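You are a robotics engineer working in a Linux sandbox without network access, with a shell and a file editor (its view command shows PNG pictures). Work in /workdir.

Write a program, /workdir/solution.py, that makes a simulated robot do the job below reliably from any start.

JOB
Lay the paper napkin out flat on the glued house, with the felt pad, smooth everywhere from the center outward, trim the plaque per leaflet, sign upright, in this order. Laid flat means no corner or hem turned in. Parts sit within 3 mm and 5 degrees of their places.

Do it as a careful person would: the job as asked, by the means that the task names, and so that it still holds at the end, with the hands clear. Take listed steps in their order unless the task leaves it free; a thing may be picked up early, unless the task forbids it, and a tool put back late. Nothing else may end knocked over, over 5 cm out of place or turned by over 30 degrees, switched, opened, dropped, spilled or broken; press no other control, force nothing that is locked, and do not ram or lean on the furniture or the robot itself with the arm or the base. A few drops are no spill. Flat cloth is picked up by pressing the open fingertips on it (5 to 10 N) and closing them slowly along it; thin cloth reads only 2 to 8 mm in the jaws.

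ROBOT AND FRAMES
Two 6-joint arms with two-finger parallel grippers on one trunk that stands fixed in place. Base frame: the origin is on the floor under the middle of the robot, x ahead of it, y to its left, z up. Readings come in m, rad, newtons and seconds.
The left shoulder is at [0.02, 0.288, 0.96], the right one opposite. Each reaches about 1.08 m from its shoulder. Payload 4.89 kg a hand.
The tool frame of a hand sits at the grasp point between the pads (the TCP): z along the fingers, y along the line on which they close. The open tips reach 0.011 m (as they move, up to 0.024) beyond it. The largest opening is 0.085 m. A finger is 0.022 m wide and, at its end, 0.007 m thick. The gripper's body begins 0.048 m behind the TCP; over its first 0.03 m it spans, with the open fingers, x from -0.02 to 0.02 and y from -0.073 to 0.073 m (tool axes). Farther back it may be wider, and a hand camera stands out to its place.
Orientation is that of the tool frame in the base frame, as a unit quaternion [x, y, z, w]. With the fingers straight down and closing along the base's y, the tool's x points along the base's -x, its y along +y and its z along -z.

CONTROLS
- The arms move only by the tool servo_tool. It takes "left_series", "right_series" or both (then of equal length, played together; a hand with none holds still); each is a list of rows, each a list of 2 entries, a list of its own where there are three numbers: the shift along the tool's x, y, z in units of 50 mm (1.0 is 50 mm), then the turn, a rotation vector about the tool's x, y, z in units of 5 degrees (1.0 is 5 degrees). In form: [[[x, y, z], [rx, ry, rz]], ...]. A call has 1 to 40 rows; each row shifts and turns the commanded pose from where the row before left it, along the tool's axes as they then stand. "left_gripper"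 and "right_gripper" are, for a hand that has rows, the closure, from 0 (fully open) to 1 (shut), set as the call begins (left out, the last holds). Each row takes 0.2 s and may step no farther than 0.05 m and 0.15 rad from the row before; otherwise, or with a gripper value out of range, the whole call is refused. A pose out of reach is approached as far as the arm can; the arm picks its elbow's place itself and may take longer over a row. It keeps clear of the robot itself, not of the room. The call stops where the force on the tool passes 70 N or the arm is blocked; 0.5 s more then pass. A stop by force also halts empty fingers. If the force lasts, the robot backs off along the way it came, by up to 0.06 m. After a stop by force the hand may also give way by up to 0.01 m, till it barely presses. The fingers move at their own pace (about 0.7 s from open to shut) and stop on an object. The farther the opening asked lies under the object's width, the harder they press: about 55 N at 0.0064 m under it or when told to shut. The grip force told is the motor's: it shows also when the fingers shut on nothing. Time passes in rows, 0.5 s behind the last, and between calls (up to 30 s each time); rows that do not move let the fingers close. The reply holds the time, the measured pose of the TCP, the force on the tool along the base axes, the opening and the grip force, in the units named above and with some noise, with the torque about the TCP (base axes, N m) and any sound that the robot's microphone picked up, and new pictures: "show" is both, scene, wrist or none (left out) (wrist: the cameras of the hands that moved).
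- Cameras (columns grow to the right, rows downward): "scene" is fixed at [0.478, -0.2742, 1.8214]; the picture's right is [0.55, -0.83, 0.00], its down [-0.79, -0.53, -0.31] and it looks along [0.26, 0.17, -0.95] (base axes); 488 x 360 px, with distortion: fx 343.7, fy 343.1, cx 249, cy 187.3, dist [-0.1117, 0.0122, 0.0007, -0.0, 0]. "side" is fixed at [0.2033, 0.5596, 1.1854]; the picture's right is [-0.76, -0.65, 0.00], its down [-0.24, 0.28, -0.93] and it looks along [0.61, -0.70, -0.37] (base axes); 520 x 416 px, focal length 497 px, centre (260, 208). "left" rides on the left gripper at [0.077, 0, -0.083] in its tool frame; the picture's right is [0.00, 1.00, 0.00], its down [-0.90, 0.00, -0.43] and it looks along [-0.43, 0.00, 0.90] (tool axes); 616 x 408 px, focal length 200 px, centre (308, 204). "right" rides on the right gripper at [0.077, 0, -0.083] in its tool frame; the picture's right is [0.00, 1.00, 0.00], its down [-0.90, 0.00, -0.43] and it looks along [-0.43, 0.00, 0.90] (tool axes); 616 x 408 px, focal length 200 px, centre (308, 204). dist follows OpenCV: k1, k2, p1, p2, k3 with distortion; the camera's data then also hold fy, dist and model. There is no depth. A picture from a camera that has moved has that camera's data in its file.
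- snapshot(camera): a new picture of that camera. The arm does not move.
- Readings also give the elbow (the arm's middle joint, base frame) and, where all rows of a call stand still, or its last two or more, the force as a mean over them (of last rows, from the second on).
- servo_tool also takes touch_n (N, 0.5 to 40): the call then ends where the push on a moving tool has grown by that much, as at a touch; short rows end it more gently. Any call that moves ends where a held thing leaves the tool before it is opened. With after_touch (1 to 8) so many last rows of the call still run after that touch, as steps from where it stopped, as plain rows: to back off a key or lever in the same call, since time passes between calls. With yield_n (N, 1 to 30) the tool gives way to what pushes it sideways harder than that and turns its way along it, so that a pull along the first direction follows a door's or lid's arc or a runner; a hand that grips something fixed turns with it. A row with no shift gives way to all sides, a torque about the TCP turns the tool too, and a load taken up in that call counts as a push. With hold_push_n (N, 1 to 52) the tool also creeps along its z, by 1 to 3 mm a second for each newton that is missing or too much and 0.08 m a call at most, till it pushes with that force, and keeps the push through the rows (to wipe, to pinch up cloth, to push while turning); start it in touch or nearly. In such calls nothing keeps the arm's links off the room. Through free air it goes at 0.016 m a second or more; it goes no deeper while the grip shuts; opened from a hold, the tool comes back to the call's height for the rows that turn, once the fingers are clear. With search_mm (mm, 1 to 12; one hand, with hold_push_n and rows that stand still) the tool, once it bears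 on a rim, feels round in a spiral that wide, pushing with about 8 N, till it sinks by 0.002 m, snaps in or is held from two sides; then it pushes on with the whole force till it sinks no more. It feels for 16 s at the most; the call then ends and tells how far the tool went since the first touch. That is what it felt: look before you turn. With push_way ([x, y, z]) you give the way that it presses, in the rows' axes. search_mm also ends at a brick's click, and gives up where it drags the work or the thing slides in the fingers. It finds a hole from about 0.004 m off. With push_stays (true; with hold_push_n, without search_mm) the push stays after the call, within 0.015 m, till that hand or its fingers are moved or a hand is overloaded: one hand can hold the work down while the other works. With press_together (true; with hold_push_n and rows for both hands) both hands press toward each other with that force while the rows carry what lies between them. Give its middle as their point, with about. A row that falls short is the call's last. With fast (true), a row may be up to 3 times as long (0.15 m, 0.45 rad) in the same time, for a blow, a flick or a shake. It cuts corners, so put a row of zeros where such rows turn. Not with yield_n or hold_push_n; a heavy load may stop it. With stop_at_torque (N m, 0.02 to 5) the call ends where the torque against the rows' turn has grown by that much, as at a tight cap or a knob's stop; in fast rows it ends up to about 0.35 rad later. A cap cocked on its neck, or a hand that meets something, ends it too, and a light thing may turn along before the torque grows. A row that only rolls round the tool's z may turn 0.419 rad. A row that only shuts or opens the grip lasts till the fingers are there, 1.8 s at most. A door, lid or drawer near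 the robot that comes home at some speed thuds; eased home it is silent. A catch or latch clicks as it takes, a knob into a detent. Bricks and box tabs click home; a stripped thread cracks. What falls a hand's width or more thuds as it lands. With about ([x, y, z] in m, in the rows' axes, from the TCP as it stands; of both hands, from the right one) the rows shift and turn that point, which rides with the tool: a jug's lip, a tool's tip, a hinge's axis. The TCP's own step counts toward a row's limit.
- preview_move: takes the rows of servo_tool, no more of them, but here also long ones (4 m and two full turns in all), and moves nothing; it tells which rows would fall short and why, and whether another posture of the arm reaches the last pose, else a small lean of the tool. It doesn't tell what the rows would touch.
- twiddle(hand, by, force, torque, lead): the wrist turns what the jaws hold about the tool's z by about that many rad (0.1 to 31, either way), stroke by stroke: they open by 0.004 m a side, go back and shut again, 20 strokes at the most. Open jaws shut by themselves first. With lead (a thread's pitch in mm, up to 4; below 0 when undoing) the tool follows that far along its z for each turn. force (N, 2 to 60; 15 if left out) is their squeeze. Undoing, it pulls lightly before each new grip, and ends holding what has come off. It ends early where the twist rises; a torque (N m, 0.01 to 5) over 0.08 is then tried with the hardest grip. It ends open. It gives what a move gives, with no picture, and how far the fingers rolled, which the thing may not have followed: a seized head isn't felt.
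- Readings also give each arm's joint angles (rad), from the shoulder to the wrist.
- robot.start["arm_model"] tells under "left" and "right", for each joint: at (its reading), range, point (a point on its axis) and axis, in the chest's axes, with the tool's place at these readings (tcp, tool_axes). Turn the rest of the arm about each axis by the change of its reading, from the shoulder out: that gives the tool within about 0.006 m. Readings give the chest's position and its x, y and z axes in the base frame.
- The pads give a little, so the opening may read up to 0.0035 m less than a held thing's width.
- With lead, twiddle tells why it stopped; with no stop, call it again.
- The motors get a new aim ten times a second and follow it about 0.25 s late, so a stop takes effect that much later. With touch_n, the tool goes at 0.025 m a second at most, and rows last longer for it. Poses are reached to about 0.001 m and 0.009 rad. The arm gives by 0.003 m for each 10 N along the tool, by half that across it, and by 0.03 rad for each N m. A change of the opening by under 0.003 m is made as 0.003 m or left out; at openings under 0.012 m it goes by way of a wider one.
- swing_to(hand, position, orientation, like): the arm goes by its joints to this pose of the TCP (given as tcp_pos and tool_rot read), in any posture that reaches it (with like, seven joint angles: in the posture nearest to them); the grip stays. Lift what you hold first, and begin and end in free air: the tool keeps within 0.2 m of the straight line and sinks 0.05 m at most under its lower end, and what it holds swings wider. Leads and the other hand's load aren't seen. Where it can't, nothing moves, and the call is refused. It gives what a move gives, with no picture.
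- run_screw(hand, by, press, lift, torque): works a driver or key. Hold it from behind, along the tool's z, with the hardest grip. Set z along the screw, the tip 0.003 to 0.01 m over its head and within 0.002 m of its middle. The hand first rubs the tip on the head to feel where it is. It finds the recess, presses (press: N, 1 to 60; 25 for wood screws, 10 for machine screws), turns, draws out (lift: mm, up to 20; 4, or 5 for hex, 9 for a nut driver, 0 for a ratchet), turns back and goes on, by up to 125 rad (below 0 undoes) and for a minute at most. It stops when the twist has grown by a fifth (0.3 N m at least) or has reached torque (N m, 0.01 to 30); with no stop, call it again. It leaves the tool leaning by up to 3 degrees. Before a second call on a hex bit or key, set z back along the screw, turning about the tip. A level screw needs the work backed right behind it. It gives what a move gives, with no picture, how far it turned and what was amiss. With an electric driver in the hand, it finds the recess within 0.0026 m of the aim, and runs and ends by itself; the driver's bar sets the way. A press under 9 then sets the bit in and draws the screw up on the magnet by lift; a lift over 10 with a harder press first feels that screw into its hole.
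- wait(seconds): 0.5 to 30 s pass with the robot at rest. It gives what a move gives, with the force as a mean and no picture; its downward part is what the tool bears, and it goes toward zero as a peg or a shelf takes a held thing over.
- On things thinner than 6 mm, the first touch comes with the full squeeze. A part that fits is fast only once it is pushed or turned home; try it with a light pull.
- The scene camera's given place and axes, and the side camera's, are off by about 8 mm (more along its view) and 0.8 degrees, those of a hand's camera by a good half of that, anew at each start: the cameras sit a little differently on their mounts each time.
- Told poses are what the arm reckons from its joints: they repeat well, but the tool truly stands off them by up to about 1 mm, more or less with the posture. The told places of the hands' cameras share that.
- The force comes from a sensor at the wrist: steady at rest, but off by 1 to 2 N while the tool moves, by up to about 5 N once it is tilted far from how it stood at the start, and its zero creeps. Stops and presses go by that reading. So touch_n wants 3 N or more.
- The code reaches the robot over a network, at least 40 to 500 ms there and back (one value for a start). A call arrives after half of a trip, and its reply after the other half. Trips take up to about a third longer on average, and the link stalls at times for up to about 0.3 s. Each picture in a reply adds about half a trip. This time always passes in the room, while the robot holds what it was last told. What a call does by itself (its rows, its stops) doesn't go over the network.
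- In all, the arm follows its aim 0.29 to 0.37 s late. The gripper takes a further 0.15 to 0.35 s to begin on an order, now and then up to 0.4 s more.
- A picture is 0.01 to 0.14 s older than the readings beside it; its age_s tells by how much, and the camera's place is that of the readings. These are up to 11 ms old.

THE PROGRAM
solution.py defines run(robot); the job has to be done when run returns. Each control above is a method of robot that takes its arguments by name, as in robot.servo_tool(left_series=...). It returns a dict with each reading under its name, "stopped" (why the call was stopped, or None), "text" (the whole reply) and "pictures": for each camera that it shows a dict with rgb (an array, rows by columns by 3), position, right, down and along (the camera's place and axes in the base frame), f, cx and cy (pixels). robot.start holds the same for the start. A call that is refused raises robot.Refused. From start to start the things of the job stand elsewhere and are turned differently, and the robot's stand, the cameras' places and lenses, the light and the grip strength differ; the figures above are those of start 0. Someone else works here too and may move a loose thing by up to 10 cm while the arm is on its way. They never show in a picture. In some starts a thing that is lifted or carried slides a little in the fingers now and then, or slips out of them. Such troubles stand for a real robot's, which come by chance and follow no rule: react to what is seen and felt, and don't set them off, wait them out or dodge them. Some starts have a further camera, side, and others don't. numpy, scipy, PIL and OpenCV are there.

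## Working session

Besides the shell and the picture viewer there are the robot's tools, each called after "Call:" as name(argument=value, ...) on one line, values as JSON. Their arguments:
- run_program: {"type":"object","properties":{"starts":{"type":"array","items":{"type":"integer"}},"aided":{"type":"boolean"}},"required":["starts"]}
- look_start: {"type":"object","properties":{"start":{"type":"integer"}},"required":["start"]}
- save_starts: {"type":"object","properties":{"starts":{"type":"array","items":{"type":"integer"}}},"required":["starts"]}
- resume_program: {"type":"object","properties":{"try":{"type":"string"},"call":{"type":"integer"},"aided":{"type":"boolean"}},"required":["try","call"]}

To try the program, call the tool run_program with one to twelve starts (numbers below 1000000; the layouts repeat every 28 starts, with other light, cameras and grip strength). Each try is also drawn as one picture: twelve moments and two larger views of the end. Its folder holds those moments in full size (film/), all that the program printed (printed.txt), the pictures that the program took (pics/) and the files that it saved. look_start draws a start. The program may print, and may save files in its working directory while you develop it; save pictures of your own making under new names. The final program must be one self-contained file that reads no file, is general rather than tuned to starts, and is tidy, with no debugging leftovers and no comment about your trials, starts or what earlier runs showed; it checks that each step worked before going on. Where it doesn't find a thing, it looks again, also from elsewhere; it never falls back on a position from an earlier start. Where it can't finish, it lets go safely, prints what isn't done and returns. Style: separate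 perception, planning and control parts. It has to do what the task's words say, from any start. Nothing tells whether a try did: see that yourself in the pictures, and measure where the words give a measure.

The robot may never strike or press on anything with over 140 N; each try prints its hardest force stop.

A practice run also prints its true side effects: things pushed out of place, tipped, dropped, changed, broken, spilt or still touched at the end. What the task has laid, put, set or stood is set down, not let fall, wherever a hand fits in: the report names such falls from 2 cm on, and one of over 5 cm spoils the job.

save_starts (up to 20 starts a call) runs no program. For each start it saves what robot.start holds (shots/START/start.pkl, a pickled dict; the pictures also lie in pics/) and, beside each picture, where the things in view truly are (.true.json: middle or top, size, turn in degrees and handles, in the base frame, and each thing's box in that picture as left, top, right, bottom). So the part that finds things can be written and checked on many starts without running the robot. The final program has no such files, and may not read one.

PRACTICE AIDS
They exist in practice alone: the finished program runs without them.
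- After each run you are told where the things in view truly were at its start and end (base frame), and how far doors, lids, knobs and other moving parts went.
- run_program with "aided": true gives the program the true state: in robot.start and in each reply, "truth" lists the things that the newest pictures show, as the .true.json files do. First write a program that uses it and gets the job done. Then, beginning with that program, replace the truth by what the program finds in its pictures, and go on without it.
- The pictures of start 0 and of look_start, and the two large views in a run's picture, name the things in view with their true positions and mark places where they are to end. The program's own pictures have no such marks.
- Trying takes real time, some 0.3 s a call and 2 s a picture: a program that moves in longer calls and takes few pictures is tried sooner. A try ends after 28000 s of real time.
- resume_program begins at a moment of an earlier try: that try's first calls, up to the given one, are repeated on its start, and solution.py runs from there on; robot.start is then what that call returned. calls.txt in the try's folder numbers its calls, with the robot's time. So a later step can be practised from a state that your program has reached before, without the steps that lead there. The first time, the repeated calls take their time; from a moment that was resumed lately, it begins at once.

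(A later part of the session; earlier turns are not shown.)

```bash
cd /workdir; cat src/d_kin.py; sed -n 1,330p src/e_plan.py
```

```text
# ======================================================================================
# Planning
# ======================================================================================

class Kinematics:
    """One arm in closed form: a waist, two long links in a plane, and a three-joint wrist."""

    def __init__(self, model, chest):
        points = np.array(model["point"]) + chest
        axes = np.array(model["axis"])
        tool = pose_of(np.array(model["tcp"]) + chest, np.array(model["tool_axes"]).T)
        self.shoulder = np.array([*points[0, :2], points[1, 2]])
        self.links = [np.linalg.norm(np.cross(points[j] - points[i], axes[1]))
                      for i, j in ((1, 3), (3, 4))]
        self.sideways = (points[6] - self.shoulder) @ axes[1]
        self.wrist_link = abs((points[6] - points[5]) @ axes[5])
        self.tool_length = (tool[:3, 3] - points[5]) @ tool[:3, 2]
        self.roll_limit = np.degrees(model["range"][6][1])

    def _wrist(self, position, pointing):
        """The wrist's centre, the axis of the long links' joints, and the axis between them."""
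        centre = position - self.tool_length * pointing
        x, y = centre[:2] - self.shoulder[:2]
        waist = np.arctan2(y, x) - np.arcsin(np.clip(self.sideways / np.hypot(x, y), -1, 1))
        hinge = np.array([-np.sin(waist), np.cos(waist), 0.0])
        return centre, hinge, unit(np.cross(pointing, hinge))

    def joints(self, pose):
        """The centres of the three wrist joints, from the tool inward."""
        centre, hinge, ahead = self._wrist(pose[:3, 3], pose[:3, 2])
        middle = centre - self.wrist_link * ahead
        return np.array([centre, middle, middle - self.sideways * hinge])

    def spare_reach(self, pose):
        return sum(self.links) - np.linalg.norm(self.joints(pose)[2] - self.shoulder)

    def roll(self, pose):
        """The last joint's angle from the middle of its range."""
        ahead = self._wrist(pose[:3, 3], pose[:3, 2])[2]
        return np.degrees(np.arctan2(ahead @ pose[:3, 1], -ahead @ pose[:3, 0]))

    def reaches(self, pose, spare=12 * MM):
        return self.spare_reach(pose) > spare and abs(self.roll(pose)) < self.roll_limit - 5

    def between(self, start, end, share):
        """A pose on the straight way from start to end that keeps the last joint in its range."""
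        position = start[:3, 3] + share * (end[:3, 3] - start[:3, 3])
        pointing = unit(start[:3, 2] + share * (end[:3, 2] - start[:3, 2]))
        roll = self.roll(start) + share * (self.roll(end) - self.roll(start))
        ahead = self._wrist(position, pointing)[2]
        x = -turned(np.radians(roll) * pointing) @ ahead
        return pose_of(position, np.column_stack([x, np.cross(pointing, x), pointing]))


@dataclass(eq=False)
class Thing:
    """A loose thing, where it was last seen, and where it was first picked up."""
    shape: Shape
    pose: np.ndarray
    origin: np.ndarray = None
    upset: bool = False  # it has fallen, and may lie in any way
    support: float = 1   # of the fit by which it was last measured
    misses: int = 0      # how often the fingers have been stopped on their way down beside it
    tried: list = field(default_factory=list)  # poses of a hand that have done no good

    @property
    def rest(self):
        """The one of its shape's rests that it lies nearest to."""
        return max(self.shape.rests, key=lambda rest: rest[2, :3] @ self.pose[2, :3])

    @property
    def toppled(self):
        return tilt_of(self.rest) > 45

    @property
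    def bottom(self):
        return transform(self.pose, self.shape.corners)[:, 2].min()

    @property
    def among_pegs(self):
        return abs(self.bottom - TABLE - BOARD_TOP) < 10 * MM

    def has_tried(self, tool):
        return any(distance(tool, old) < 8 * MM and angle_between(tool, old) < 12 for old in self.tried)

    @contextmanager
    def supposed(self, pose):
        """Plans as if it had another pose."""
        true_pose, self.pose = self.pose, pose
        yield
        self.pose = true_pose


@dataclass
class Bench:
    """What is known to be on the table."""
    plaque: dict          # its pose, as each hand has measured it
    loose: list
    worktop: Area
    clutter: np.ndarray   # points on top of other things
    inland: np.ndarray    # points of the table well away from its edges and from those things
    fitted: list = field(default_factory=list)  # the places that are filled
    drawn: np.ndarray = field(default_factory=lambda: np.zeros(2))  # how far the plaque has gone

    @property
    def assembly(self):
        """The plaque and what has been put on it, as (shape, place on the plaque)."""
        return [(BOARD, np.eye(4)), (HOUSE, np.eye(4)), *((place.shape, place.pose) for place in self.fitted)]

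    def move_plaque(self, side, pose):
        """Takes over a hand's new measurement of the plaque for both hands."""
        self.drawn = self.drawn + (pose - self.plaque[side])[:2, 3]
        motion = pose @ inverse(self.plaque[side])
        self.plaque = {hand: motion @ old for hand, old in self.plaque.items()}

    def things(self, shape):
        return [thing for thing in self.loose if thing.shape is shape]

    def solids(self, side="left", but=None):
        """The plaque's pieces and then the loose things, as (shape, pose)."""
        return ([(shape, self.plaque[side] @ place) for shape, place in self.assembly]
                + [(thing.shape, thing.pose) for thing in self.loose if thing is not but])

    def above(self, thing):
        """The solids that reach higher than a thing's bottom, and so may hide some of it."""
        return [(shape, pose) for shape, pose in self.solids(but=thing)
                if transform(pose, shape.corners)[:, 2].max() > thing.bottom + 5 * MM]

    def tops(self, side="left", but=None):
        """Points on top of the solids and of the free pegs."""
        pegs = [transform(self.plaque[side] @ place.pose, at_height(HOLES[place.shape], PEG_HEIGHT))
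                for place in PLACES if place not in self.fitted]
        return np.vstack([*(shape.upper_side(pose) for shape, pose in self.solids(side, but)),
                          *(peg + step for peg in pegs for step in at_height(rosette((2.5,), 4), 0))])

    def floor_at(self, point):
        """The height of the table, the board or the house, whichever is uppermost at a point."""
        spot = transform(inverse(self.plaque["left"]), [point])[:, :2]
        return TABLE + max(shape.height * (outline_distance(shape.outline, spot)[0] < 0)
                           for shape in (BOARD, HOUSE))


LEANS = (0, -8, 8, -16, 16, -24, 24, -32, -40)
ABOVE_PEGS = 10     # mm, the height of fingertips that clear the pegs
HOVER = 40 * MM
RELEASE = 7 * MM    # by which the fingers open to let go
PASSING = 120 * MM  # the height at which a thing goes from hand to hand
STANDOFF = 90 * MM  # from which a hand comes to it there
MAX_DRAW = 43 * MM  # the plaque is moved no farther than this
SWIVEL = 50 * MM  # the opening of the fingers that turn the napkin on the table
GATHER = 19 * MM  # the width of napkin that a pinch gathers
TWIST = 9.5       # by which the napkin turns as it is gathered
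UNTWIST = 6       # and by which it turns back if it is let go without being held
HANG = 160 * MM   # the height at which it hangs free
DRAG = polygon((-114, 120), (-114, 105), (-29, 18), (-4, 8))  # the pinch's way: along, above
PARKED = {"left": pose_of((0.48, 0.50, 1.10), hand_down(0)),
          "right": pose_of((0.48, -0.44, 1.10), hand_down(0))}


def gaps(boxes, pose, points, within=30 * MM):
    """How far the points that are near lie outside boxes given in the axes of a pose."""
    local = transform(inverse(pose), points)
    low, high = boxes[:, 0].min(0) - within, boxes[:, 1].max(0) + within
    local = local[((local > low) & (local < high)).all(1)]
    outside = np.maximum(boxes[:, None, 0] - local, local - boxes[:, None, 1])
    apart = np.linalg.norm(np.maximum(outside, 0), axis=2) + np.minimum(outside.max(2), 0)
    return np.append(apart.min(0), within)


def on_fingertips(spot, yaw, lean, opening):
    """The pose of a hand whose fingertips stand on a spot, on their lower edge if it leans."""
    axes = hand_down(yaw, lean)
    return pose_of(spot - axes @ [11 * MM * np.sign(lean), 0, tip_reach(opening)], axes)


def camera_at(position, yaw, lean):
    """The pose of a hand that puts its camera in a position."""
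    axes = hand_down(yaw, lean)
    return pose_of(np.array(position) - axes @ CAMERA, axes)


def viewpoint(arm, target, height, yaw=0.0, lean=0.0):
    """A pose in an arm's reach, leaning about as asked, from which its camera looks on a point."""
    for change in sorted(range(-40, 45, 5), key=abs):
        ahead = turned(np.radians(yaw) * UP)[:, 0] * np.tan(np.radians(lean + change + 8))
        pose = camera_at(target + height * (UP - ahead), yaw, lean + change)
        if arm.reaches(pose):
            return pose
    return None


@dataclass(eq=False)
class Grasp:
    """A hand's hold on a thing."""
    side: str
    thing: Thing
    grip: Grip
    tool: np.ndarray   # the tool's pose in the thing's axes
    width: float       # of the fingers as they hold it
    opening: float     # and as they come and go
    cost: float = 0.0
    up: np.ndarray = field(default_factory=UP.copy)  # in the thing's axes
    light: bool = False  # the pad is held loosely and borne on at its rim, so that the felt lies flat

    def over(self, pose, height):
        """The pose of the hand on its way down to the thing in a pose."""
        return pose @ pose_of(height * self.up) @ self.tool

    def turn_over(self):
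        """Takes note that the thing's top and bottom were mistaken for each other."""
        turn = self.thing.shape.overturned
        self.tool, self.up = turn @ self.tool, turn[:3, :3] @ self.up


@dataclass
class Aim:
    """Somewhere to bring a thing."""
    pose: np.ndarray
    hands: tuple = HANDS
    cost: float = 0.0
    light: bool = False  # whether it takes a light grasp


def aims_at(shape, pose, **options):
    return [Aim(pose @ turn, **options) for turn in shape.turns]


def grasps_of(thing, side, rest=np.eye(4)):
    """The ways in which a hand may take a thing in a rest. Upright ones that see well cost least."""
    shape = thing.shape
    if abs(tilt_of(rest) - 90) > 45:
        flips, frames = (0, 180) if shape.symmetry % 2 else (0,), [rest @ turn for turn in shape.turns]
        ways = list(itertools.product(GRIPS[shape], flips, LEANS, frames))
        if shape is PAD and tilt_of(rest) < 45:
            ways += [(RIM_GRIP, 0, 0, frame) for frame in frames]
    else:
        length = np.ptp(transform(rest, shape.corners)[:, 0]) / MM
        grips = [Grip(share * length, shape.base / MM / 2, 0, shape.height / MM, 3)
                 for share in (-0.3, -0.15, 0, 0.15, 0.3)]
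        ways = list(itertools.product(grips, (0, 180), LEANS, [inverse(rest)]))
    if thing.among_pegs:
        ways += [(replace(grip, tips=ABOVE_PEGS, cost=grip.cost + 2), *way) for grip, *way in ways
                 if grip.tips < ABOVE_PEGS and grip is not RIM_GRIP]
    for grip, flip, lean, frame in ways:
        width = grip.width * MM
        tool = on_fingertips(grip.tips * MM * UP, grip.yaw + flip, lean, width)
        middle = transform(tool, (tip_reach(width) - 8 * MM) * UP)
        tool = frame @ shifted(tool, (np.array([grip.x, grip.y, 0]) * MM - middle) * (1 - UP))
        spot = abs(transform(inverse(tool), shape.sides))
        if ((spot[:, 0] < 13 * MM) & (spot[:, 1] > width / 2 + 2.5 * MM)).any():
            continue
        cost = grip.cost + (lean / 20) ** 2 + (lean > 0) * lean / 25 + abs(lean) / 40
        for play, extra in ((20 * MM, 0.0), (11 * MM, 0.5)):
            yield Grasp(side, thing, grip, tool, width, min(width + play, 84 * MM), cost + extra,
                        frame[:3, 2], light=grip is RIM_GRIP)


@lru_cache(maxsize=None)
def hand_skin(opening):
    return np.vstack([box_points(box, 9 * MM) for box in hand_boxes(opening)])


def hands_apart(first, second):
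    """Whether two hands on one thing keep clear of each other, also as they come and go."""
    if distance(backed(first.tool, 0.1), backed(second.tool, 0.1)) < 0.14:
        return False
    boxes, skin = hand_boxes(second.opening), hand_skin(first.width + RELEASE)
    return all(gaps(boxes, inverse(backed(first.tool, a)) @ backed(second.tool, b), skin, 6 * MM).min() > 5 * MM
               for a, b in ((0, 0), (0, 20 * MM), (20 * MM, 0), (0, 45 * MM), (45 * MM, 0)))


class Planner:
    """Chooses grasps, stopovers and routes that are in reach and keep the hands clear."""

    def __init__(self, bench, kinematics):
        self.bench, self.kinematics, self.clutter = bench, kinematics, cKDTree(bench.clutter)

    def wrist_is_clear(self, side, tool):
        return self.clutter.query(self.kinematics[side].joints(tool))[0].min() > 65 * MM

    def strain(self, grasp, pose, tops):
        """The cost of holding the thing in a pose and of coming down to it; a tight way costs much."""
        arm, boxes, tool = self.kinematics[grasp.side], hand_boxes(grasp.opening), pose @ grasp.tool
        if not arm.reaches(raised(tool, HOVER), 1 * MM) or not self.wrist_is_clear(grasp.side, tool):
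            return np.inf
        if (level_distance(tool, PARKED[other_hand(grasp.side)]) < 0.22
                or transform(tool, hand_skin(grasp.opening))[:, 2].min() < TABLE - 3 * MM):
            return np.inf
        tips = transform(tool, np.array([[-11 * MM, 0, 0], [11 * MM, 0, 0]]) + tip_reach(grasp.width) * UP)
        tops = tops[tops[:, 2] > tips[:, 2].min() - 1.5 * MM]
        crowding = 0.0
        for height in (0, 12 * MM, 25 * MM):
            known, other = (gaps(boxes, grasp.over(pose, height), points)
                            for points in (tops, self.bench.clutter))
            if known.min() < -1 * MM:
                return np.inf
            crowding = max(crowding, (ramp(known, 8 * MM, 0) ** 2).sum() / 12 + 8 * (known.min() < 1.5 * MM)
                           + (ramp(other, 12 * MM, 0) ** 2).sum() / 4)
        stretched = not grasp.light and arm.spare_reach(raised(tool, HOVER)) < 9 * MM
        return (crowding + 8 * stretched + 12 * grasp.thing.has_tried(tool)
                + np.interp(abs(arm.roll(tool)), [0, 150, 170], [0, 0.1, 1.1]))

    def best_aim(self, grasp, aims, tops=None):
        """The cost and the aim that suit a grasp best."""
        tops = self.bench.tops(grasp.side, grasp.thing) if tops is None else tops
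        options = [(aim.cost + self.strain(grasp, aim.pose, tops), aim) for aim in aims
                   if grasp.side in aim.hands and (grasp.light or not aim.light)]
        return min(options, key=lambda option: option[0], default=(np.inf, None))

    def transfer(self, thing, aims, limit=np.inf):
        """The cost of the cheapest way to an aim in one grasp, and that grasp if there is one."""
        best = (limit, None)
        for side in HANDS if aims else ():
            tops = self.bench.tops(side, thing)
            for grasp in sorted(grasps_of(thing, side), key=lambda grasp: grasp.cost):
                if grasp.cost >= best[0]:
                    break
                cost = grasp.cost + self.strain(grasp, thing.pose, tops)
                if cost < best[0]:
                    cost += self.best_aim(grasp, aims, tops)[0]
                if cost < best[0]:
                    best = (cost, grasp)
        return best

    def free_spots(self, thing, count=3):
        """Roomy spots on the table that are near to both arms."""
        spots = self.bench.inland[::7]
        taken = cKDTree(np.vstack([self.bench.tops(but=thing), self.bench.clutter])[:, :2])
        room = taken.query(spots)[0] - thing.shape.radius
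        remoteness = np.max([np.linalg.norm(spots - arm.shoulder[:2], axis=1)
                             for arm in self.kinematics.values()], axis=0)
        costs = (3 * ramp(room, 35 * MM, 0) + 9 * (room < 8 * MM) + np.where(room < 3 * MM, np.inf, 0)
                 + 10 * np.maximum(remoteness - 0.85, 0))
        for _ in range(count):
            if costs.min() < np.inf:
                spot = spots[costs.argmin()]
                yield spot
                costs[np.linalg.norm(spots - spot, axis=1) < 0.08] = np.inf

    def resting_places(self, thing, count=3, rest=np.eye(4)):
        """Aims on free parts of the table, turned in every way."""
        return [Aim(upright(*spot, TABLE, yaw) @ rest)
                for spot in self.free_spots(thing, count) for yaw in range(0, 360, 45)]

    def stopovers(self, thing, aims, places=None):
        """Those places on the table from which the thing can be brought on to one of the aims."""
        found = []
        for place in self.resting_places(thing) if places is None else places:
            with thing.supposed(place.pose):
                cost, grasp = self.transfer(thing, aims, limit=12.0)
            if grasp:
                found.append(replace(place, cost=cost))
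        return found

    def places_aside(self, grasp, aims):
        """Places on the table for a thing in hand: stopovers if there are any, else wherever it can lie."""
        thing, tops = grasp.thing, self.bench.tops(grasp.side, grasp.thing)
        rest = max(thing.shape.rests, key=lambda rest: rest[2, :3] @ grasp.up)
        for count in (3, 12):
            places = [place for place in self.resting_places(thing, count, rest)
                      if self.strain(grasp, place.pose, tops) < 8]
            stopovers = self.stopovers(thing, aims, places) if tilt_of(rest) < 45 else places
            if stopovers:
                return stopovers
        return self.resting_places(thing, 12, rest)

    def liftings(self, thing):
        """All grasps that can take a thing as it lies, each after its cost."""
        tops = {side: self.bench.tops(side, thing) for side in HANDS}
        options = [(grasp.cost + self.strain(grasp, thing.pose, tops[side]), grasp)
                   for side in HANDS for grasp in grasps_of(thing, side, thing.rest)]
        return [option for option in options if option[0] < np.inf]

    def ease(self, thing, limit=np.inf):
        """The cost of the cheapest grasp that can take a thing as it lies, or a limit that none is under."""
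        for side in HANDS:
            tops = self.bench.tops(side, thing)
            for grasp in sorted(grasps_of(thing, side, thing.rest), key=lambda grasp: grasp.cost):
                if grasp.cost < limit:
                    limit = min(limit, grasp.cost + self.strain(grasp, thing.pose, tops))
        return limit

    def handover(self, thing, liftings):
```

```bash
cd /workdir; sed -n 331,606p src/e_plan.py; cat src/f_arm.py
```

```text
        """For a toppled thing: one of the liftings, the other hand's grasp and its pose as it is passed."""
        seconds = {side: list(grasps_of(thing, other_hand(side)))[::2] for side in HANDS}
        pairs = [(cost + second.cost, first, second) for cost, first in liftings
                 for second in seconds[first.side]
                 if not second.light and first.tool[:3, 2] @ second.tool[:3, 2] > -0.7]
        spots = [*self.free_spots(thing), *((0.72, y) for y in (0.2, -0.2, 0))]
        for _, first, second in sorted(pairs, key=lambda pair: pair[0])[:3000]:
            for spot in spots if hands_apart(first, second) else ():
                pose = self.meeting(first, second, spot)
                if pose is not None:
                    return first, second, pose
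        return None

    def meeting(self, first, second, spot):
        """The thing's pose above a spot with both hands on it, each leaning to its own side, or None."""
        left, right = (grasp.tool for grasp in sorted((first, second), key=lambda grasp: grasp.side))
        across, up = unit(right[:3, 2] - left[:3, 2]), -unit(right[:3, 2] + left[:3, 2])
        axes = np.array([np.cross(across, up), across, up])
        pose = pose_of(np.append(spot, TABLE + PASSING) - axes @ (left + right)[:3, 3] / 2, axes)
        points = np.vstack([self.bench.tops(but=first.thing), self.bench.clutter])
        for grasp, length in itertools.product((first, second), (0, STANDOFF)):
            tool = backed(pose @ grasp.tool, length)
            if (not self.kinematics[grasp.side].reaches(tool) or not self.wrist_is_clear(grasp.side, tool)
                    or gaps(hand_boxes(grasp.opening), tool, points).min() < 10 * MM):
                return None
        return pose

    def drag(self, thing, limit):
        """A hand, its two poses and its opening that slide a thing to where it is easier to take, or None."""
        low, high = np.percentile(transform(thing.rest, thing.shape.corners), (0, 100), axis=0)
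        size = high - low
        body = thing.pose @ inverse(thing.rest) @ pose_of(low + size / 2)
        along, top = heading(body[:3, size[:2].argmax()]), transform(body, size / 2 * UP)
        others = np.vstack([self.bench.tops(but=thing), self.bench.clutter])
        others = at_height(others[others[:, 2] > top[2] - size[2] + 4 * MM, :2], body[2, 3])
        core, opening, best = np.array([[2 * MM - size / 2, size / 2 - 2 * MM]]), size.max() / 3, None
        for bearing in along + np.arange(0, 360, 45):
            effort = 0.0
            for shift in np.cumsum([8] * 3 + [16] * 8)[:, None] * MM * upright(yaw=bearing)[:3, 0]:
                effort += 0.3 + 8 * (gaps(core, shifted(body, shift), others).min() < 0)
                inland = np.linalg.norm(self.bench.inland - (top + shift)[:2], axis=1).min() < 35 * MM
                if effort > min(limit, 20) or not inland:
                    break
                way = self.drag_poses(top, shift, along, opening)
                if way and not thing.has_tried(way[1][1]):
                    with thing.supposed(shifted(thing.pose, shift)):
                        cost = effort + self.ease(thing, min(limit - effort, 30))
                    if cost < limit - 0.01:
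                        limit, best = cost, (*way, opening)
        return best

    def drag_poses(self, top, shift, along, opening):
        """A hand and its poses at both ends of a shift, with its fingertips spread in a direction, or None."""
        for side, yaw in itertools.product(HANDS[::1 if top[1] > 0 else -1], (90, -90)):
            poses = [on_fingertips(spot, along + yaw, 0, opening) for spot in (top, top + shift)]
            if all(self.kinematics[side].reaches(raised(pose, HOVER), 1 * MM) and self.wrist_is_clear(side, pose)
                   for pose in poses):
                return side, poses
        return None

    def route(self, side, start, goal, opening, grasp=None):
        """Poses that lead up, across and down, no higher than is needed to keep clear."""
        arm = self.kinematics[side]
        points = np.vstack([self.bench.tops(side, grasp and grasp.thing), self.bench.clutter])
        bodies = [(hand_boxes(opening), np.eye(4))]
        if grasp:
            corners = grasp.thing.shape.corners
            load = np.array([[corners.min(0) * (1 - UP), corners.max(0) + 0.1 * UP]])
            bodies.append((load, inverse(grasp.tool)))
        count = int(distance(start, goal) / 0.012 + abs(arm.roll(goal) - arm.roll(start)) / 8) + 2
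        best = (-np.inf, [goal])
        for height in min(start[2, 3], goal[2, 3]) + np.arange(0, 0.2, 0.015):
            up, over = (raised(end, max(height - end[2, 3], 0)) for end in (start, goal))
            if min(arm.spare_reach(up), arm.spare_reach(over)) < -4 * MM:
                break
            gap = min(gaps(boxes, arm.between(up, over, share) @ place, points).min()
                      for share in np.linspace(0, 1, count) for boxes, place in bodies)
            if gap > best[0] + 1 * MM:
                best = (gap, [up, over, goal])
            if gap > 12 * MM:
                break
        return best[1]

    def way_in(self, place):
        """A pose on the plaque just beside a place that keeps a part off its neighbours as it comes down."""
        rims = np.vstack([transform(pose, other.top) for other, pose in self.bench.assembly[1:]])
        rims = transform(inverse(place.pose), rims)[:, :2]
        rims = rims[outline_distance(place.shape.outline, rims) < 12 * MM]

        def room(shift):
            apart = outline_distance(place.shape.outline, rims - shift @ place.pose[:2, :2])
            return np.append(apart, 7 * MM).min() - 0.2 * np.linalg.norm(shift)
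        return upright(*max(Area.around(np.zeros(2), 4 * MM, 2 * MM).spots, key=room)) @ place.pose

    def pressing(self, side, place, hand):
        """The pose of a hand, turned about as it is, whose shut fingertips stand on a part between its pegs."""
        pose = self.bench.plaque[side] @ place.pose
        spot = transform(pose, (0, 15 * MM * (place.shape is CHIMNEY), place.shape.height))
        for lean in range(0, 30, 2):
            axes = leaning(spot - self.kinematics[side].shoulder, lean) @ hand[:3, :3]
            tip = np.array([-11 * MM * np.clip(20 * axes[2, 0], -1, 1), 0, tip_reach(0)])
            tool = pose_of(spot - axes @ tip, axes)
            if self.kinematics[side].reaches(raised(tool, 15 * MM), 4 * MM):
                break
        return tool

    def plaque_shift(self):
        """The least shift of the plaque that lets upright hands smooth all of the house, or None."""
        plan = Smoothing(self.bench, self.kinematics)
        shifts = Area((-0.06, -0.06), (0, 0.06), 2 * MM).spots
        lengths, spare = np.linalg.norm(shifts, axis=1), np.inf
        for side, arm in self.kinematics.items():
            for spot in (plan.CENTRE, *plan.rim(side)):
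                out = (plan.pad_at(side, spot)[:3, 3] - arm.shoulder)[:2]
                nearer = np.linalg.norm(out) - np.linalg.norm(out + shifts, axis=1)
                spare = np.minimum(spare, plan.spare_reach(side, spot) + nearer)
        others = np.vstack([self.bench.clutter, *(transform(thing.pose, thing.shape.top)
                                                  for thing in self.bench.loose)])
        rim = transform(self.bench.plaque["left"], along_outline(BOARD.outline, 3 * MM) @ np.eye(2, 3))
        room = cKDTree(others[:, :2]).query(rim[:, :2] + shifts[:, None], distance_upper_bound=0.03)[0].min(1)
        stay = lengths.argmin()
        costs = lengths + 20 * np.maximum(6 * MM - spare, 0) + 0.4 * np.maximum(22 * MM - room, 0)
        barred = ((room < min(9 * MM, room[stay]))
                  | (np.linalg.norm(shifts + self.bench.drawn, axis=1) > MAX_DRAW))
        best = np.where(barred, np.inf, costs).argmin()
        if spare[stay] > 1 * MM or barred[best] or spare[best] < spare[stay] + 3 * MM:
            return None
        return np.append(shifts[best], 0)

    def pull(self, shift):
        """A hand, and its pose where its shut fingers meet the far side of the house for a shift."""
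        away, boxes = -unit(shift), hand_boxes(0)
        for lean, side in itertools.product(range(0, 44, 4), HANDS):
            plaque = self.bench.plaque[side]
            house = transform(plaque, HOUSE.top)
            pose = on_fingertips(plaque[:3, 3] + (BOARD_TOP + PEG_HEIGHT + 3 * MM) * UP,
                                 heading(away), lean, 0)
            while gaps(boxes, pose, house).min() < 0:
                pose = shifted(pose, away * MM)
            if self.kinematics[side].reaches(shifted(pose, 12 * MM * away + HOVER * UP), 4 * MM):
                return side, pose
        raise Trouble("the plaque is out of reach")

    def swivel(self, napkin):
        """A hand, and its poses that slide the napkin to where there is room and turn it as the house is."""
        for _, way in sorted(self.turning_ways(napkin), key=lambda option: option[0]):
            for side, yaw in itertools.product(HANDS, (90, -90, 0, 180)):
                arm = self.kinematics[side]
                poses = [pose @ on_fingertips(np.zeros(3), yaw, 0, SWIVEL) for pose in way]
                if (all(arm.reaches(raised(pose, HOVER)) for pose in poses)
                        and abs(np.diff([arm.roll(pose) for pose in poses])).max() < 100):
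                    note("swivel", side, yaw, [(pose - way[0])[:2, 3] / MM for pose in way[1:3]], "cost %.0f" % (_ / MM))
                    return side, poses
        raise Trouble("the napkin is out of reach")

    def turning_ways(self, napkin):
        """Ways for the napkin's centre, two slides and a turn each, with their costs."""
        start = napkin.pose @ upright(*Smoothing.CENTRE)
        turn = yaw_of(inverse(start) @ self.bench.plaque["left"])
        rim = at_height(along_outline(GABLE, 12 * MM) - Smoothing.CENTRE, 0)
        others = cKDTree(np.vstack([self.bench.tops(but=napkin), self.bench.clutter])[:, :2])
        inland = cKDTree(self.bench.inland)

        def brushing(steps):
            points = np.vstack([transform(start @ upright(x, y, 0, yaw), rim) for x, y, yaw in steps])[:, :2]
            room = np.minimum(others.query(points, distance_upper_bound=0.02)[0], 0.06 - inland.query(points)[0])
            return 0.02 * (ramp(room, 11 * MM, 0) ** 2).sum()

        for x, y in Area.around(np.zeros(2), 132 * MM, 12 * MM).spots:
            end = np.array([x, y, 0])
            slides = [(np.linalg.norm([via, end - via], axis=1).sum()
                       + brushing([*np.linspace(0, via, 7)[1:], *np.linspace(via, end, 7)[1:]]), via)
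                      for via in (end * (1, 0, 0), end * (0, 1, 0), end / 2)]
            cost, via = min(slides, key=lambda slide: slide[0])
            for angle in (turn, turn - 360 * np.sign(turn)):
                steps = np.linspace(end, (x, y, angle), 25)
                yield (cost + brushing(steps) + 0.4 * MM * abs(angle),
                       [start @ upright(x, y, 0, yaw) for x, y, yaw in ((0, 0, 0), via, *steps[::6])])

    def pinch(self, napkin):
        """The grasp for the napkin, and the poses of the hand that draw it onto the house."""
        tips, options, plan = tip_reach(GATHER) * UP, [], Smoothing(self.bench, self.kinematics)
        for side, skew, lean in itertools.product(HANDS, (0, -8, 8, 180), range(-24, 25, 2)):
            tool = upright(0, PINCH.y * MM) @ pose_of(tips, hand_down(PINCH.yaw + skew))
            single = plan.beyond_ridge(other_hand(side))
            axes = hand_down(PINCH.yaw + skew - TWIST + UNTWIST * single, lean)
            hand = pose_of(11 * MM * abs(axes[2, 0]) * UP - axes @ tips, axes)
            way = [self.bench.plaque[side] @ upright(3.5 * MM, (PINCH.y - 1) * MM + y, HOUSE_TOP + z) @ hand
                   for y, z in DRAG]
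            arm = self.kinematics[side]
            if (arm.reaches(napkin.pose @ tool, 6 * MM) and arm.reaches(way[-1], 6 * MM)
                    and arm.reaches(way[0], -np.inf)):
                cost = abs(lean) + (side == "right") + 20 * bool(skew) + 30 * single
                options.append((Grasp(side, napkin, PINCH, tool, PINCH.width * MM, GATHER, cost), way))
        if not options:
            raise Trouble("the napkin or the house is out of reach")
        grasp, way = min(options, key=lambda option: option[0].cost)
        lifted = raised(napkin.pose @ grasp.tool, TABLE + HANG - napkin.pose[2, 3])
        return grasp, [self.within_reach(grasp.side, pose, tips) for pose in (lifted, *way)]

    def within_reach(self, side, pose, pivot):
        """The pose, leaning away from the shoulder about a point of the tool as far as need be."""
        arm, pivot = self.kinematics[side], transform(pose, pivot)
        for lean in range(40):
            swing = leaning(pivot - arm.shoulder, lean)
            leant = pose_of(pivot - swing @ pivot, swing) @ pose
            if arm.spare_reach(leant) > 6 * MM:
                break
        return leant


class Smoothing:
    """Where the pad goes on the house. Each hand rubs the half on its side while the other holds."""
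    CENTRE = np.array([0, -12]) * MM
    RIM = mirrored((43, -71), (43, 18), (0, 66))  # as far as the middle of the pad goes

    def __init__(self, bench, kinematics):
        self.bench, self.kinematics = bench, kinematics
        self.yaw = 90 * round(-yaw_of(bench.plaque["left"]) / 90)

    def toward(self, side):
        """The direction on the house that points to the side of a hand."""
        return upright(yaw=self.yaw)[:2, 1] * (1 if side == "left" else -1)

    def beyond_ridge(self, side):
        """Whether the ridge of the house points to the side of a hand."""
        return self.toward(side)[1] > 0.5

    def pad_at(self, side, spot):
        return self.bench.plaque[side] @ upright(*spot, HOUSE_TOP + NAPKIN.height, self.yaw)

    def spare_reach(self, side, spot):
        tool = on_fingertips(RIM_GRIP.tips * MM * UP, RIM_GRIP.yaw, 0, RIM_GRIP.width * MM)
        return self.kinematics[side].spare_reach(self.pad_at(side, spot) @ tool)

    def dabs(self, side):
        """A hand's spots in rings round the centre that pat the napkin down, the innermost first.

        The left hand goes first and takes all that it reaches.
        """
        ends = along_outline(self.RIM, 50 * MM) - self.CENTRE
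        spots = self.CENTRE + sorted([0 * ends[0], *0.5 * ends, *0.92 * ends], key=np.linalg.norm)
        return [self.in_reach(side, spot) for spot in spots
                if (side == "left") == (self.spare_reach("left", spot) > min(1 * MM, self.spare_reach("right", spot)))]

    def rim(self, side):
        """A hand's share of the rim, the spots that lie straight away from the holder first."""
        outward, ends = self.toward(side), []
        for end in along_outline(self.RIM, 30 * MM):
            aside = (end - self.CENTRE) @ outward
            nearer = self.spare_reach(side, end) > self.spare_reach(other_hand(side), end)
            if aside > 10 * MM or (aside >= -10 * MM and nearer):
                ends.append(end + max(6 * MM - aside, 0) * outward)
        return sorted(ends, key=lambda end: -unit(end - self.CENTRE) @ outward)

    def strokes(self, side):
        """The ends of a hand's strokes from the centre."""
        return [self.in_reach(side, end) for end in self.rim(side)]

    def in_reach(self, side, spot):
        """The spot, or the first on the way from it to the centre that a hand reaches."""
        way = np.linspace(spot, self.CENTRE, 60)
        return next((spot for spot in way if self.spare_reach(side, spot) > 1 * MM), self.CENTRE)

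    def aims(self, side):
        return aims_at(PAD, self.pad_at(side, self.CENTRE), hands=(side,), light=True)

    def holding(self, side, centre):
        """The pose and the opening of a hand that lies low on its side, its fingertips on the napkin.

        They stand well inside the napkin's border, as told by where its centre lies.
        """
        outward = self.toward(side)
        along, opening = ((0, -14 * MM), 68 * MM) if abs(outward[0]) > 0.5 else ((0, 0), 44 * MM)
        spot = np.append(centre + along + 38 * MM * outward, HOUSE_TOP)
        return self.bench.plaque[side] @ on_fingertips(spot, heading(outward), -62, opening), opening
# ======================================================================================
# Control
# ======================================================================================

ROW_TIME = 0.2
STILL = [[0, 0, 0], [0, 0, 0]]


class Link:
    """The robot and its newest readings."""

    def __init__(self, robot):
        self.robot = robot
        self.readings = dict(robot.start)

    def servo(self, **arguments):
        try:
            reply = self.robot.servo_tool(**arguments)
        except self.robot.Refused as refusal:
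            raise Trouble(f"a move was refused: {refusal}") from refusal
        self.readings.update(reply)
        return reply["stopped"] or ""


class Arm:
    """Moves one hand and takes pictures with its camera."""

    def __init__(self, link, side):
        start = link.robot.start
        self.link, self.side = link, side
        self.kinematics = Kinematics(start["arm_model"][side], np.array(start["chest position"]))
        self.eye = Eye(inverse(self.pose) @ camera_pose(start["pictures"][side]))
        self.grasp = None

    def reading(self, name):
        return self.link.readings[f"{self.side}_{name}"]

    @property
    def pose(self):
        rotation = Rotation.from_quat(self.reading("tool_rot")).as_matrix()
        return pose_of(self.reading("tcp_pos"), rotation)

    @property
    def opening(self):
        return self.reading("width")

    @property
    def squeeze(self):
        return self.reading("finger_force")

    @property
    def holds(self):
        """Whether the fingers still press on something as wide as what they took."""
        width = self.grasp.width
        if self.grasp.light:
            return self.squeeze > 0.8 or self.opening > width - 0.25 * MM
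        return max(width - 6 * MM, 0.8 * MM) < self.opening < width + 6 * MM

    @property
    def holds_lightly(self):
        return self.opening < self.grasp.width + 0.8 * MM and self.squeeze < 9

    @property
    def load(self):
        """What is in the hand, as a list of (shape, pose)."""
        return [(self.grasp.thing.shape, self.pose @ inverse(self.grasp.tool))] if self.grasp else []

    def look(self):
        picture = self.link.robot.snapshot(camera=self.side)["pictures"][self.side]
        return View(picture, self.eye, self.opening)

    def rows_to(self, goal, speed, turn=0.14):
        """Rows that lead straight to a pose; none turns by more than so many radians."""
        start = self.pose
        for count in itertools.count(int(distance(start, goal) / speed / ROW_TIME) + 1):
            poses = [self.kinematics.between(start, goal, k / count) for k in range(1, count + 1)]
            steps = [inverse(a) @ b for a, b in zip([start, *poses], poses)]
            if max(np.linalg.norm(turn_of(step)) for step in steps) < min(turn, 0.06 + 0.6 * speed):
                return [[list(step[:3, 3] / 0.05), list(np.degrees(turn_of(step)) / 5)] for step in steps]

    def play(self, rows, opening=None, **options):
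        """Runs the rows and tells whether they ended at a touch."""
        if opening is not None:
            options[self.side + "_gripper"] = float(np.clip(1 - opening / FULL_OPENING, 0, 1))
        for first in range(0, len(rows), 40):
            stopped = self.link.servo(**{self.side + "_series": rows[first:first + 40]}, **options)
            if self.grasp and not self.holds:
                raise Slipped(f"the {self.grasp.thing.shape.name} slipped from the {self.side} hand")
            if "left the tool" in stopped:
                return False
            if stopped and not {"touch_n", "search_mm"} & set(options):
                raise Trouble(f"the {self.side} arm was stopped: {stopped}")
            if stopped:
                return True
        return False

    def move(self, goal, speed=0.2, opening=None, within=3 * MM):
        """Goes straight to a pose, and corrects what is left of the way if that is too much."""
        for attempt in range(3):
            there = distance(self.pose, goal) < within and angle_between(self.pose, goal) < 500 * within
            if there and (attempt or opening is None):
                return
            self.play(self.rows_to(goal, speed) + [STILL], opening)
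        if distance(self.pose, goal) > 10 * MM:
            raise Trouble(f"the {self.side} arm doesn't get where it is sent")

    def rise(self, height, speed=0.08):
        self.move(raised(self.pose, height), speed)

    def set_opening(self, opening):
        """Opens or shuts the fingers; they are told again if they were halted on their way."""
        for _ in range(4):
            self.play([STILL] * 5, opening)
            if not self.link.readings["stopped"]:
                break

    def close_gently(self, width):
        """Shuts the fingers on a thing of that width with about 2 N; tells whether that worked.

        Fingertips that catch on a wider foot are brought a little higher.
        """
        asked = width - 0.8 * MM
        for _ in range(6):
            self.set_opening(asked)
            note("gentle", "%.2f" % (asked / MM), self.opening, self.squeeze)
            caught = self.opening > width + 0.3 * MM
            if not caught and 1.0 < self.squeeze < 3.2:
                return True
            asked += 0 if caught else 0.08 * MM * np.sign(self.squeeze - 2.0)
            self.set_opening(asked + 6 * MM)
            if caught:
                self.play(self.rows_to(raised(self.pose, 1 * MM), 0.01))
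        return False

    def feel_to(self, goal, force, speed=0.01):
        """Goes slowly toward a pose and tells whether something was touched on the way."""
        return self.play(self.rows_to(goal, speed), touch_n=force)

    def press(self, force, seconds, **options):
        """Presses straight down."""
        self.press_along(force, [STILL] * round(seconds / ROW_TIME), **options)

    def press_along(self, force, rows, **options):
        self.play(rows, hold_push_n=force, push_way=list(-self.pose[2, :3]), **options)
```

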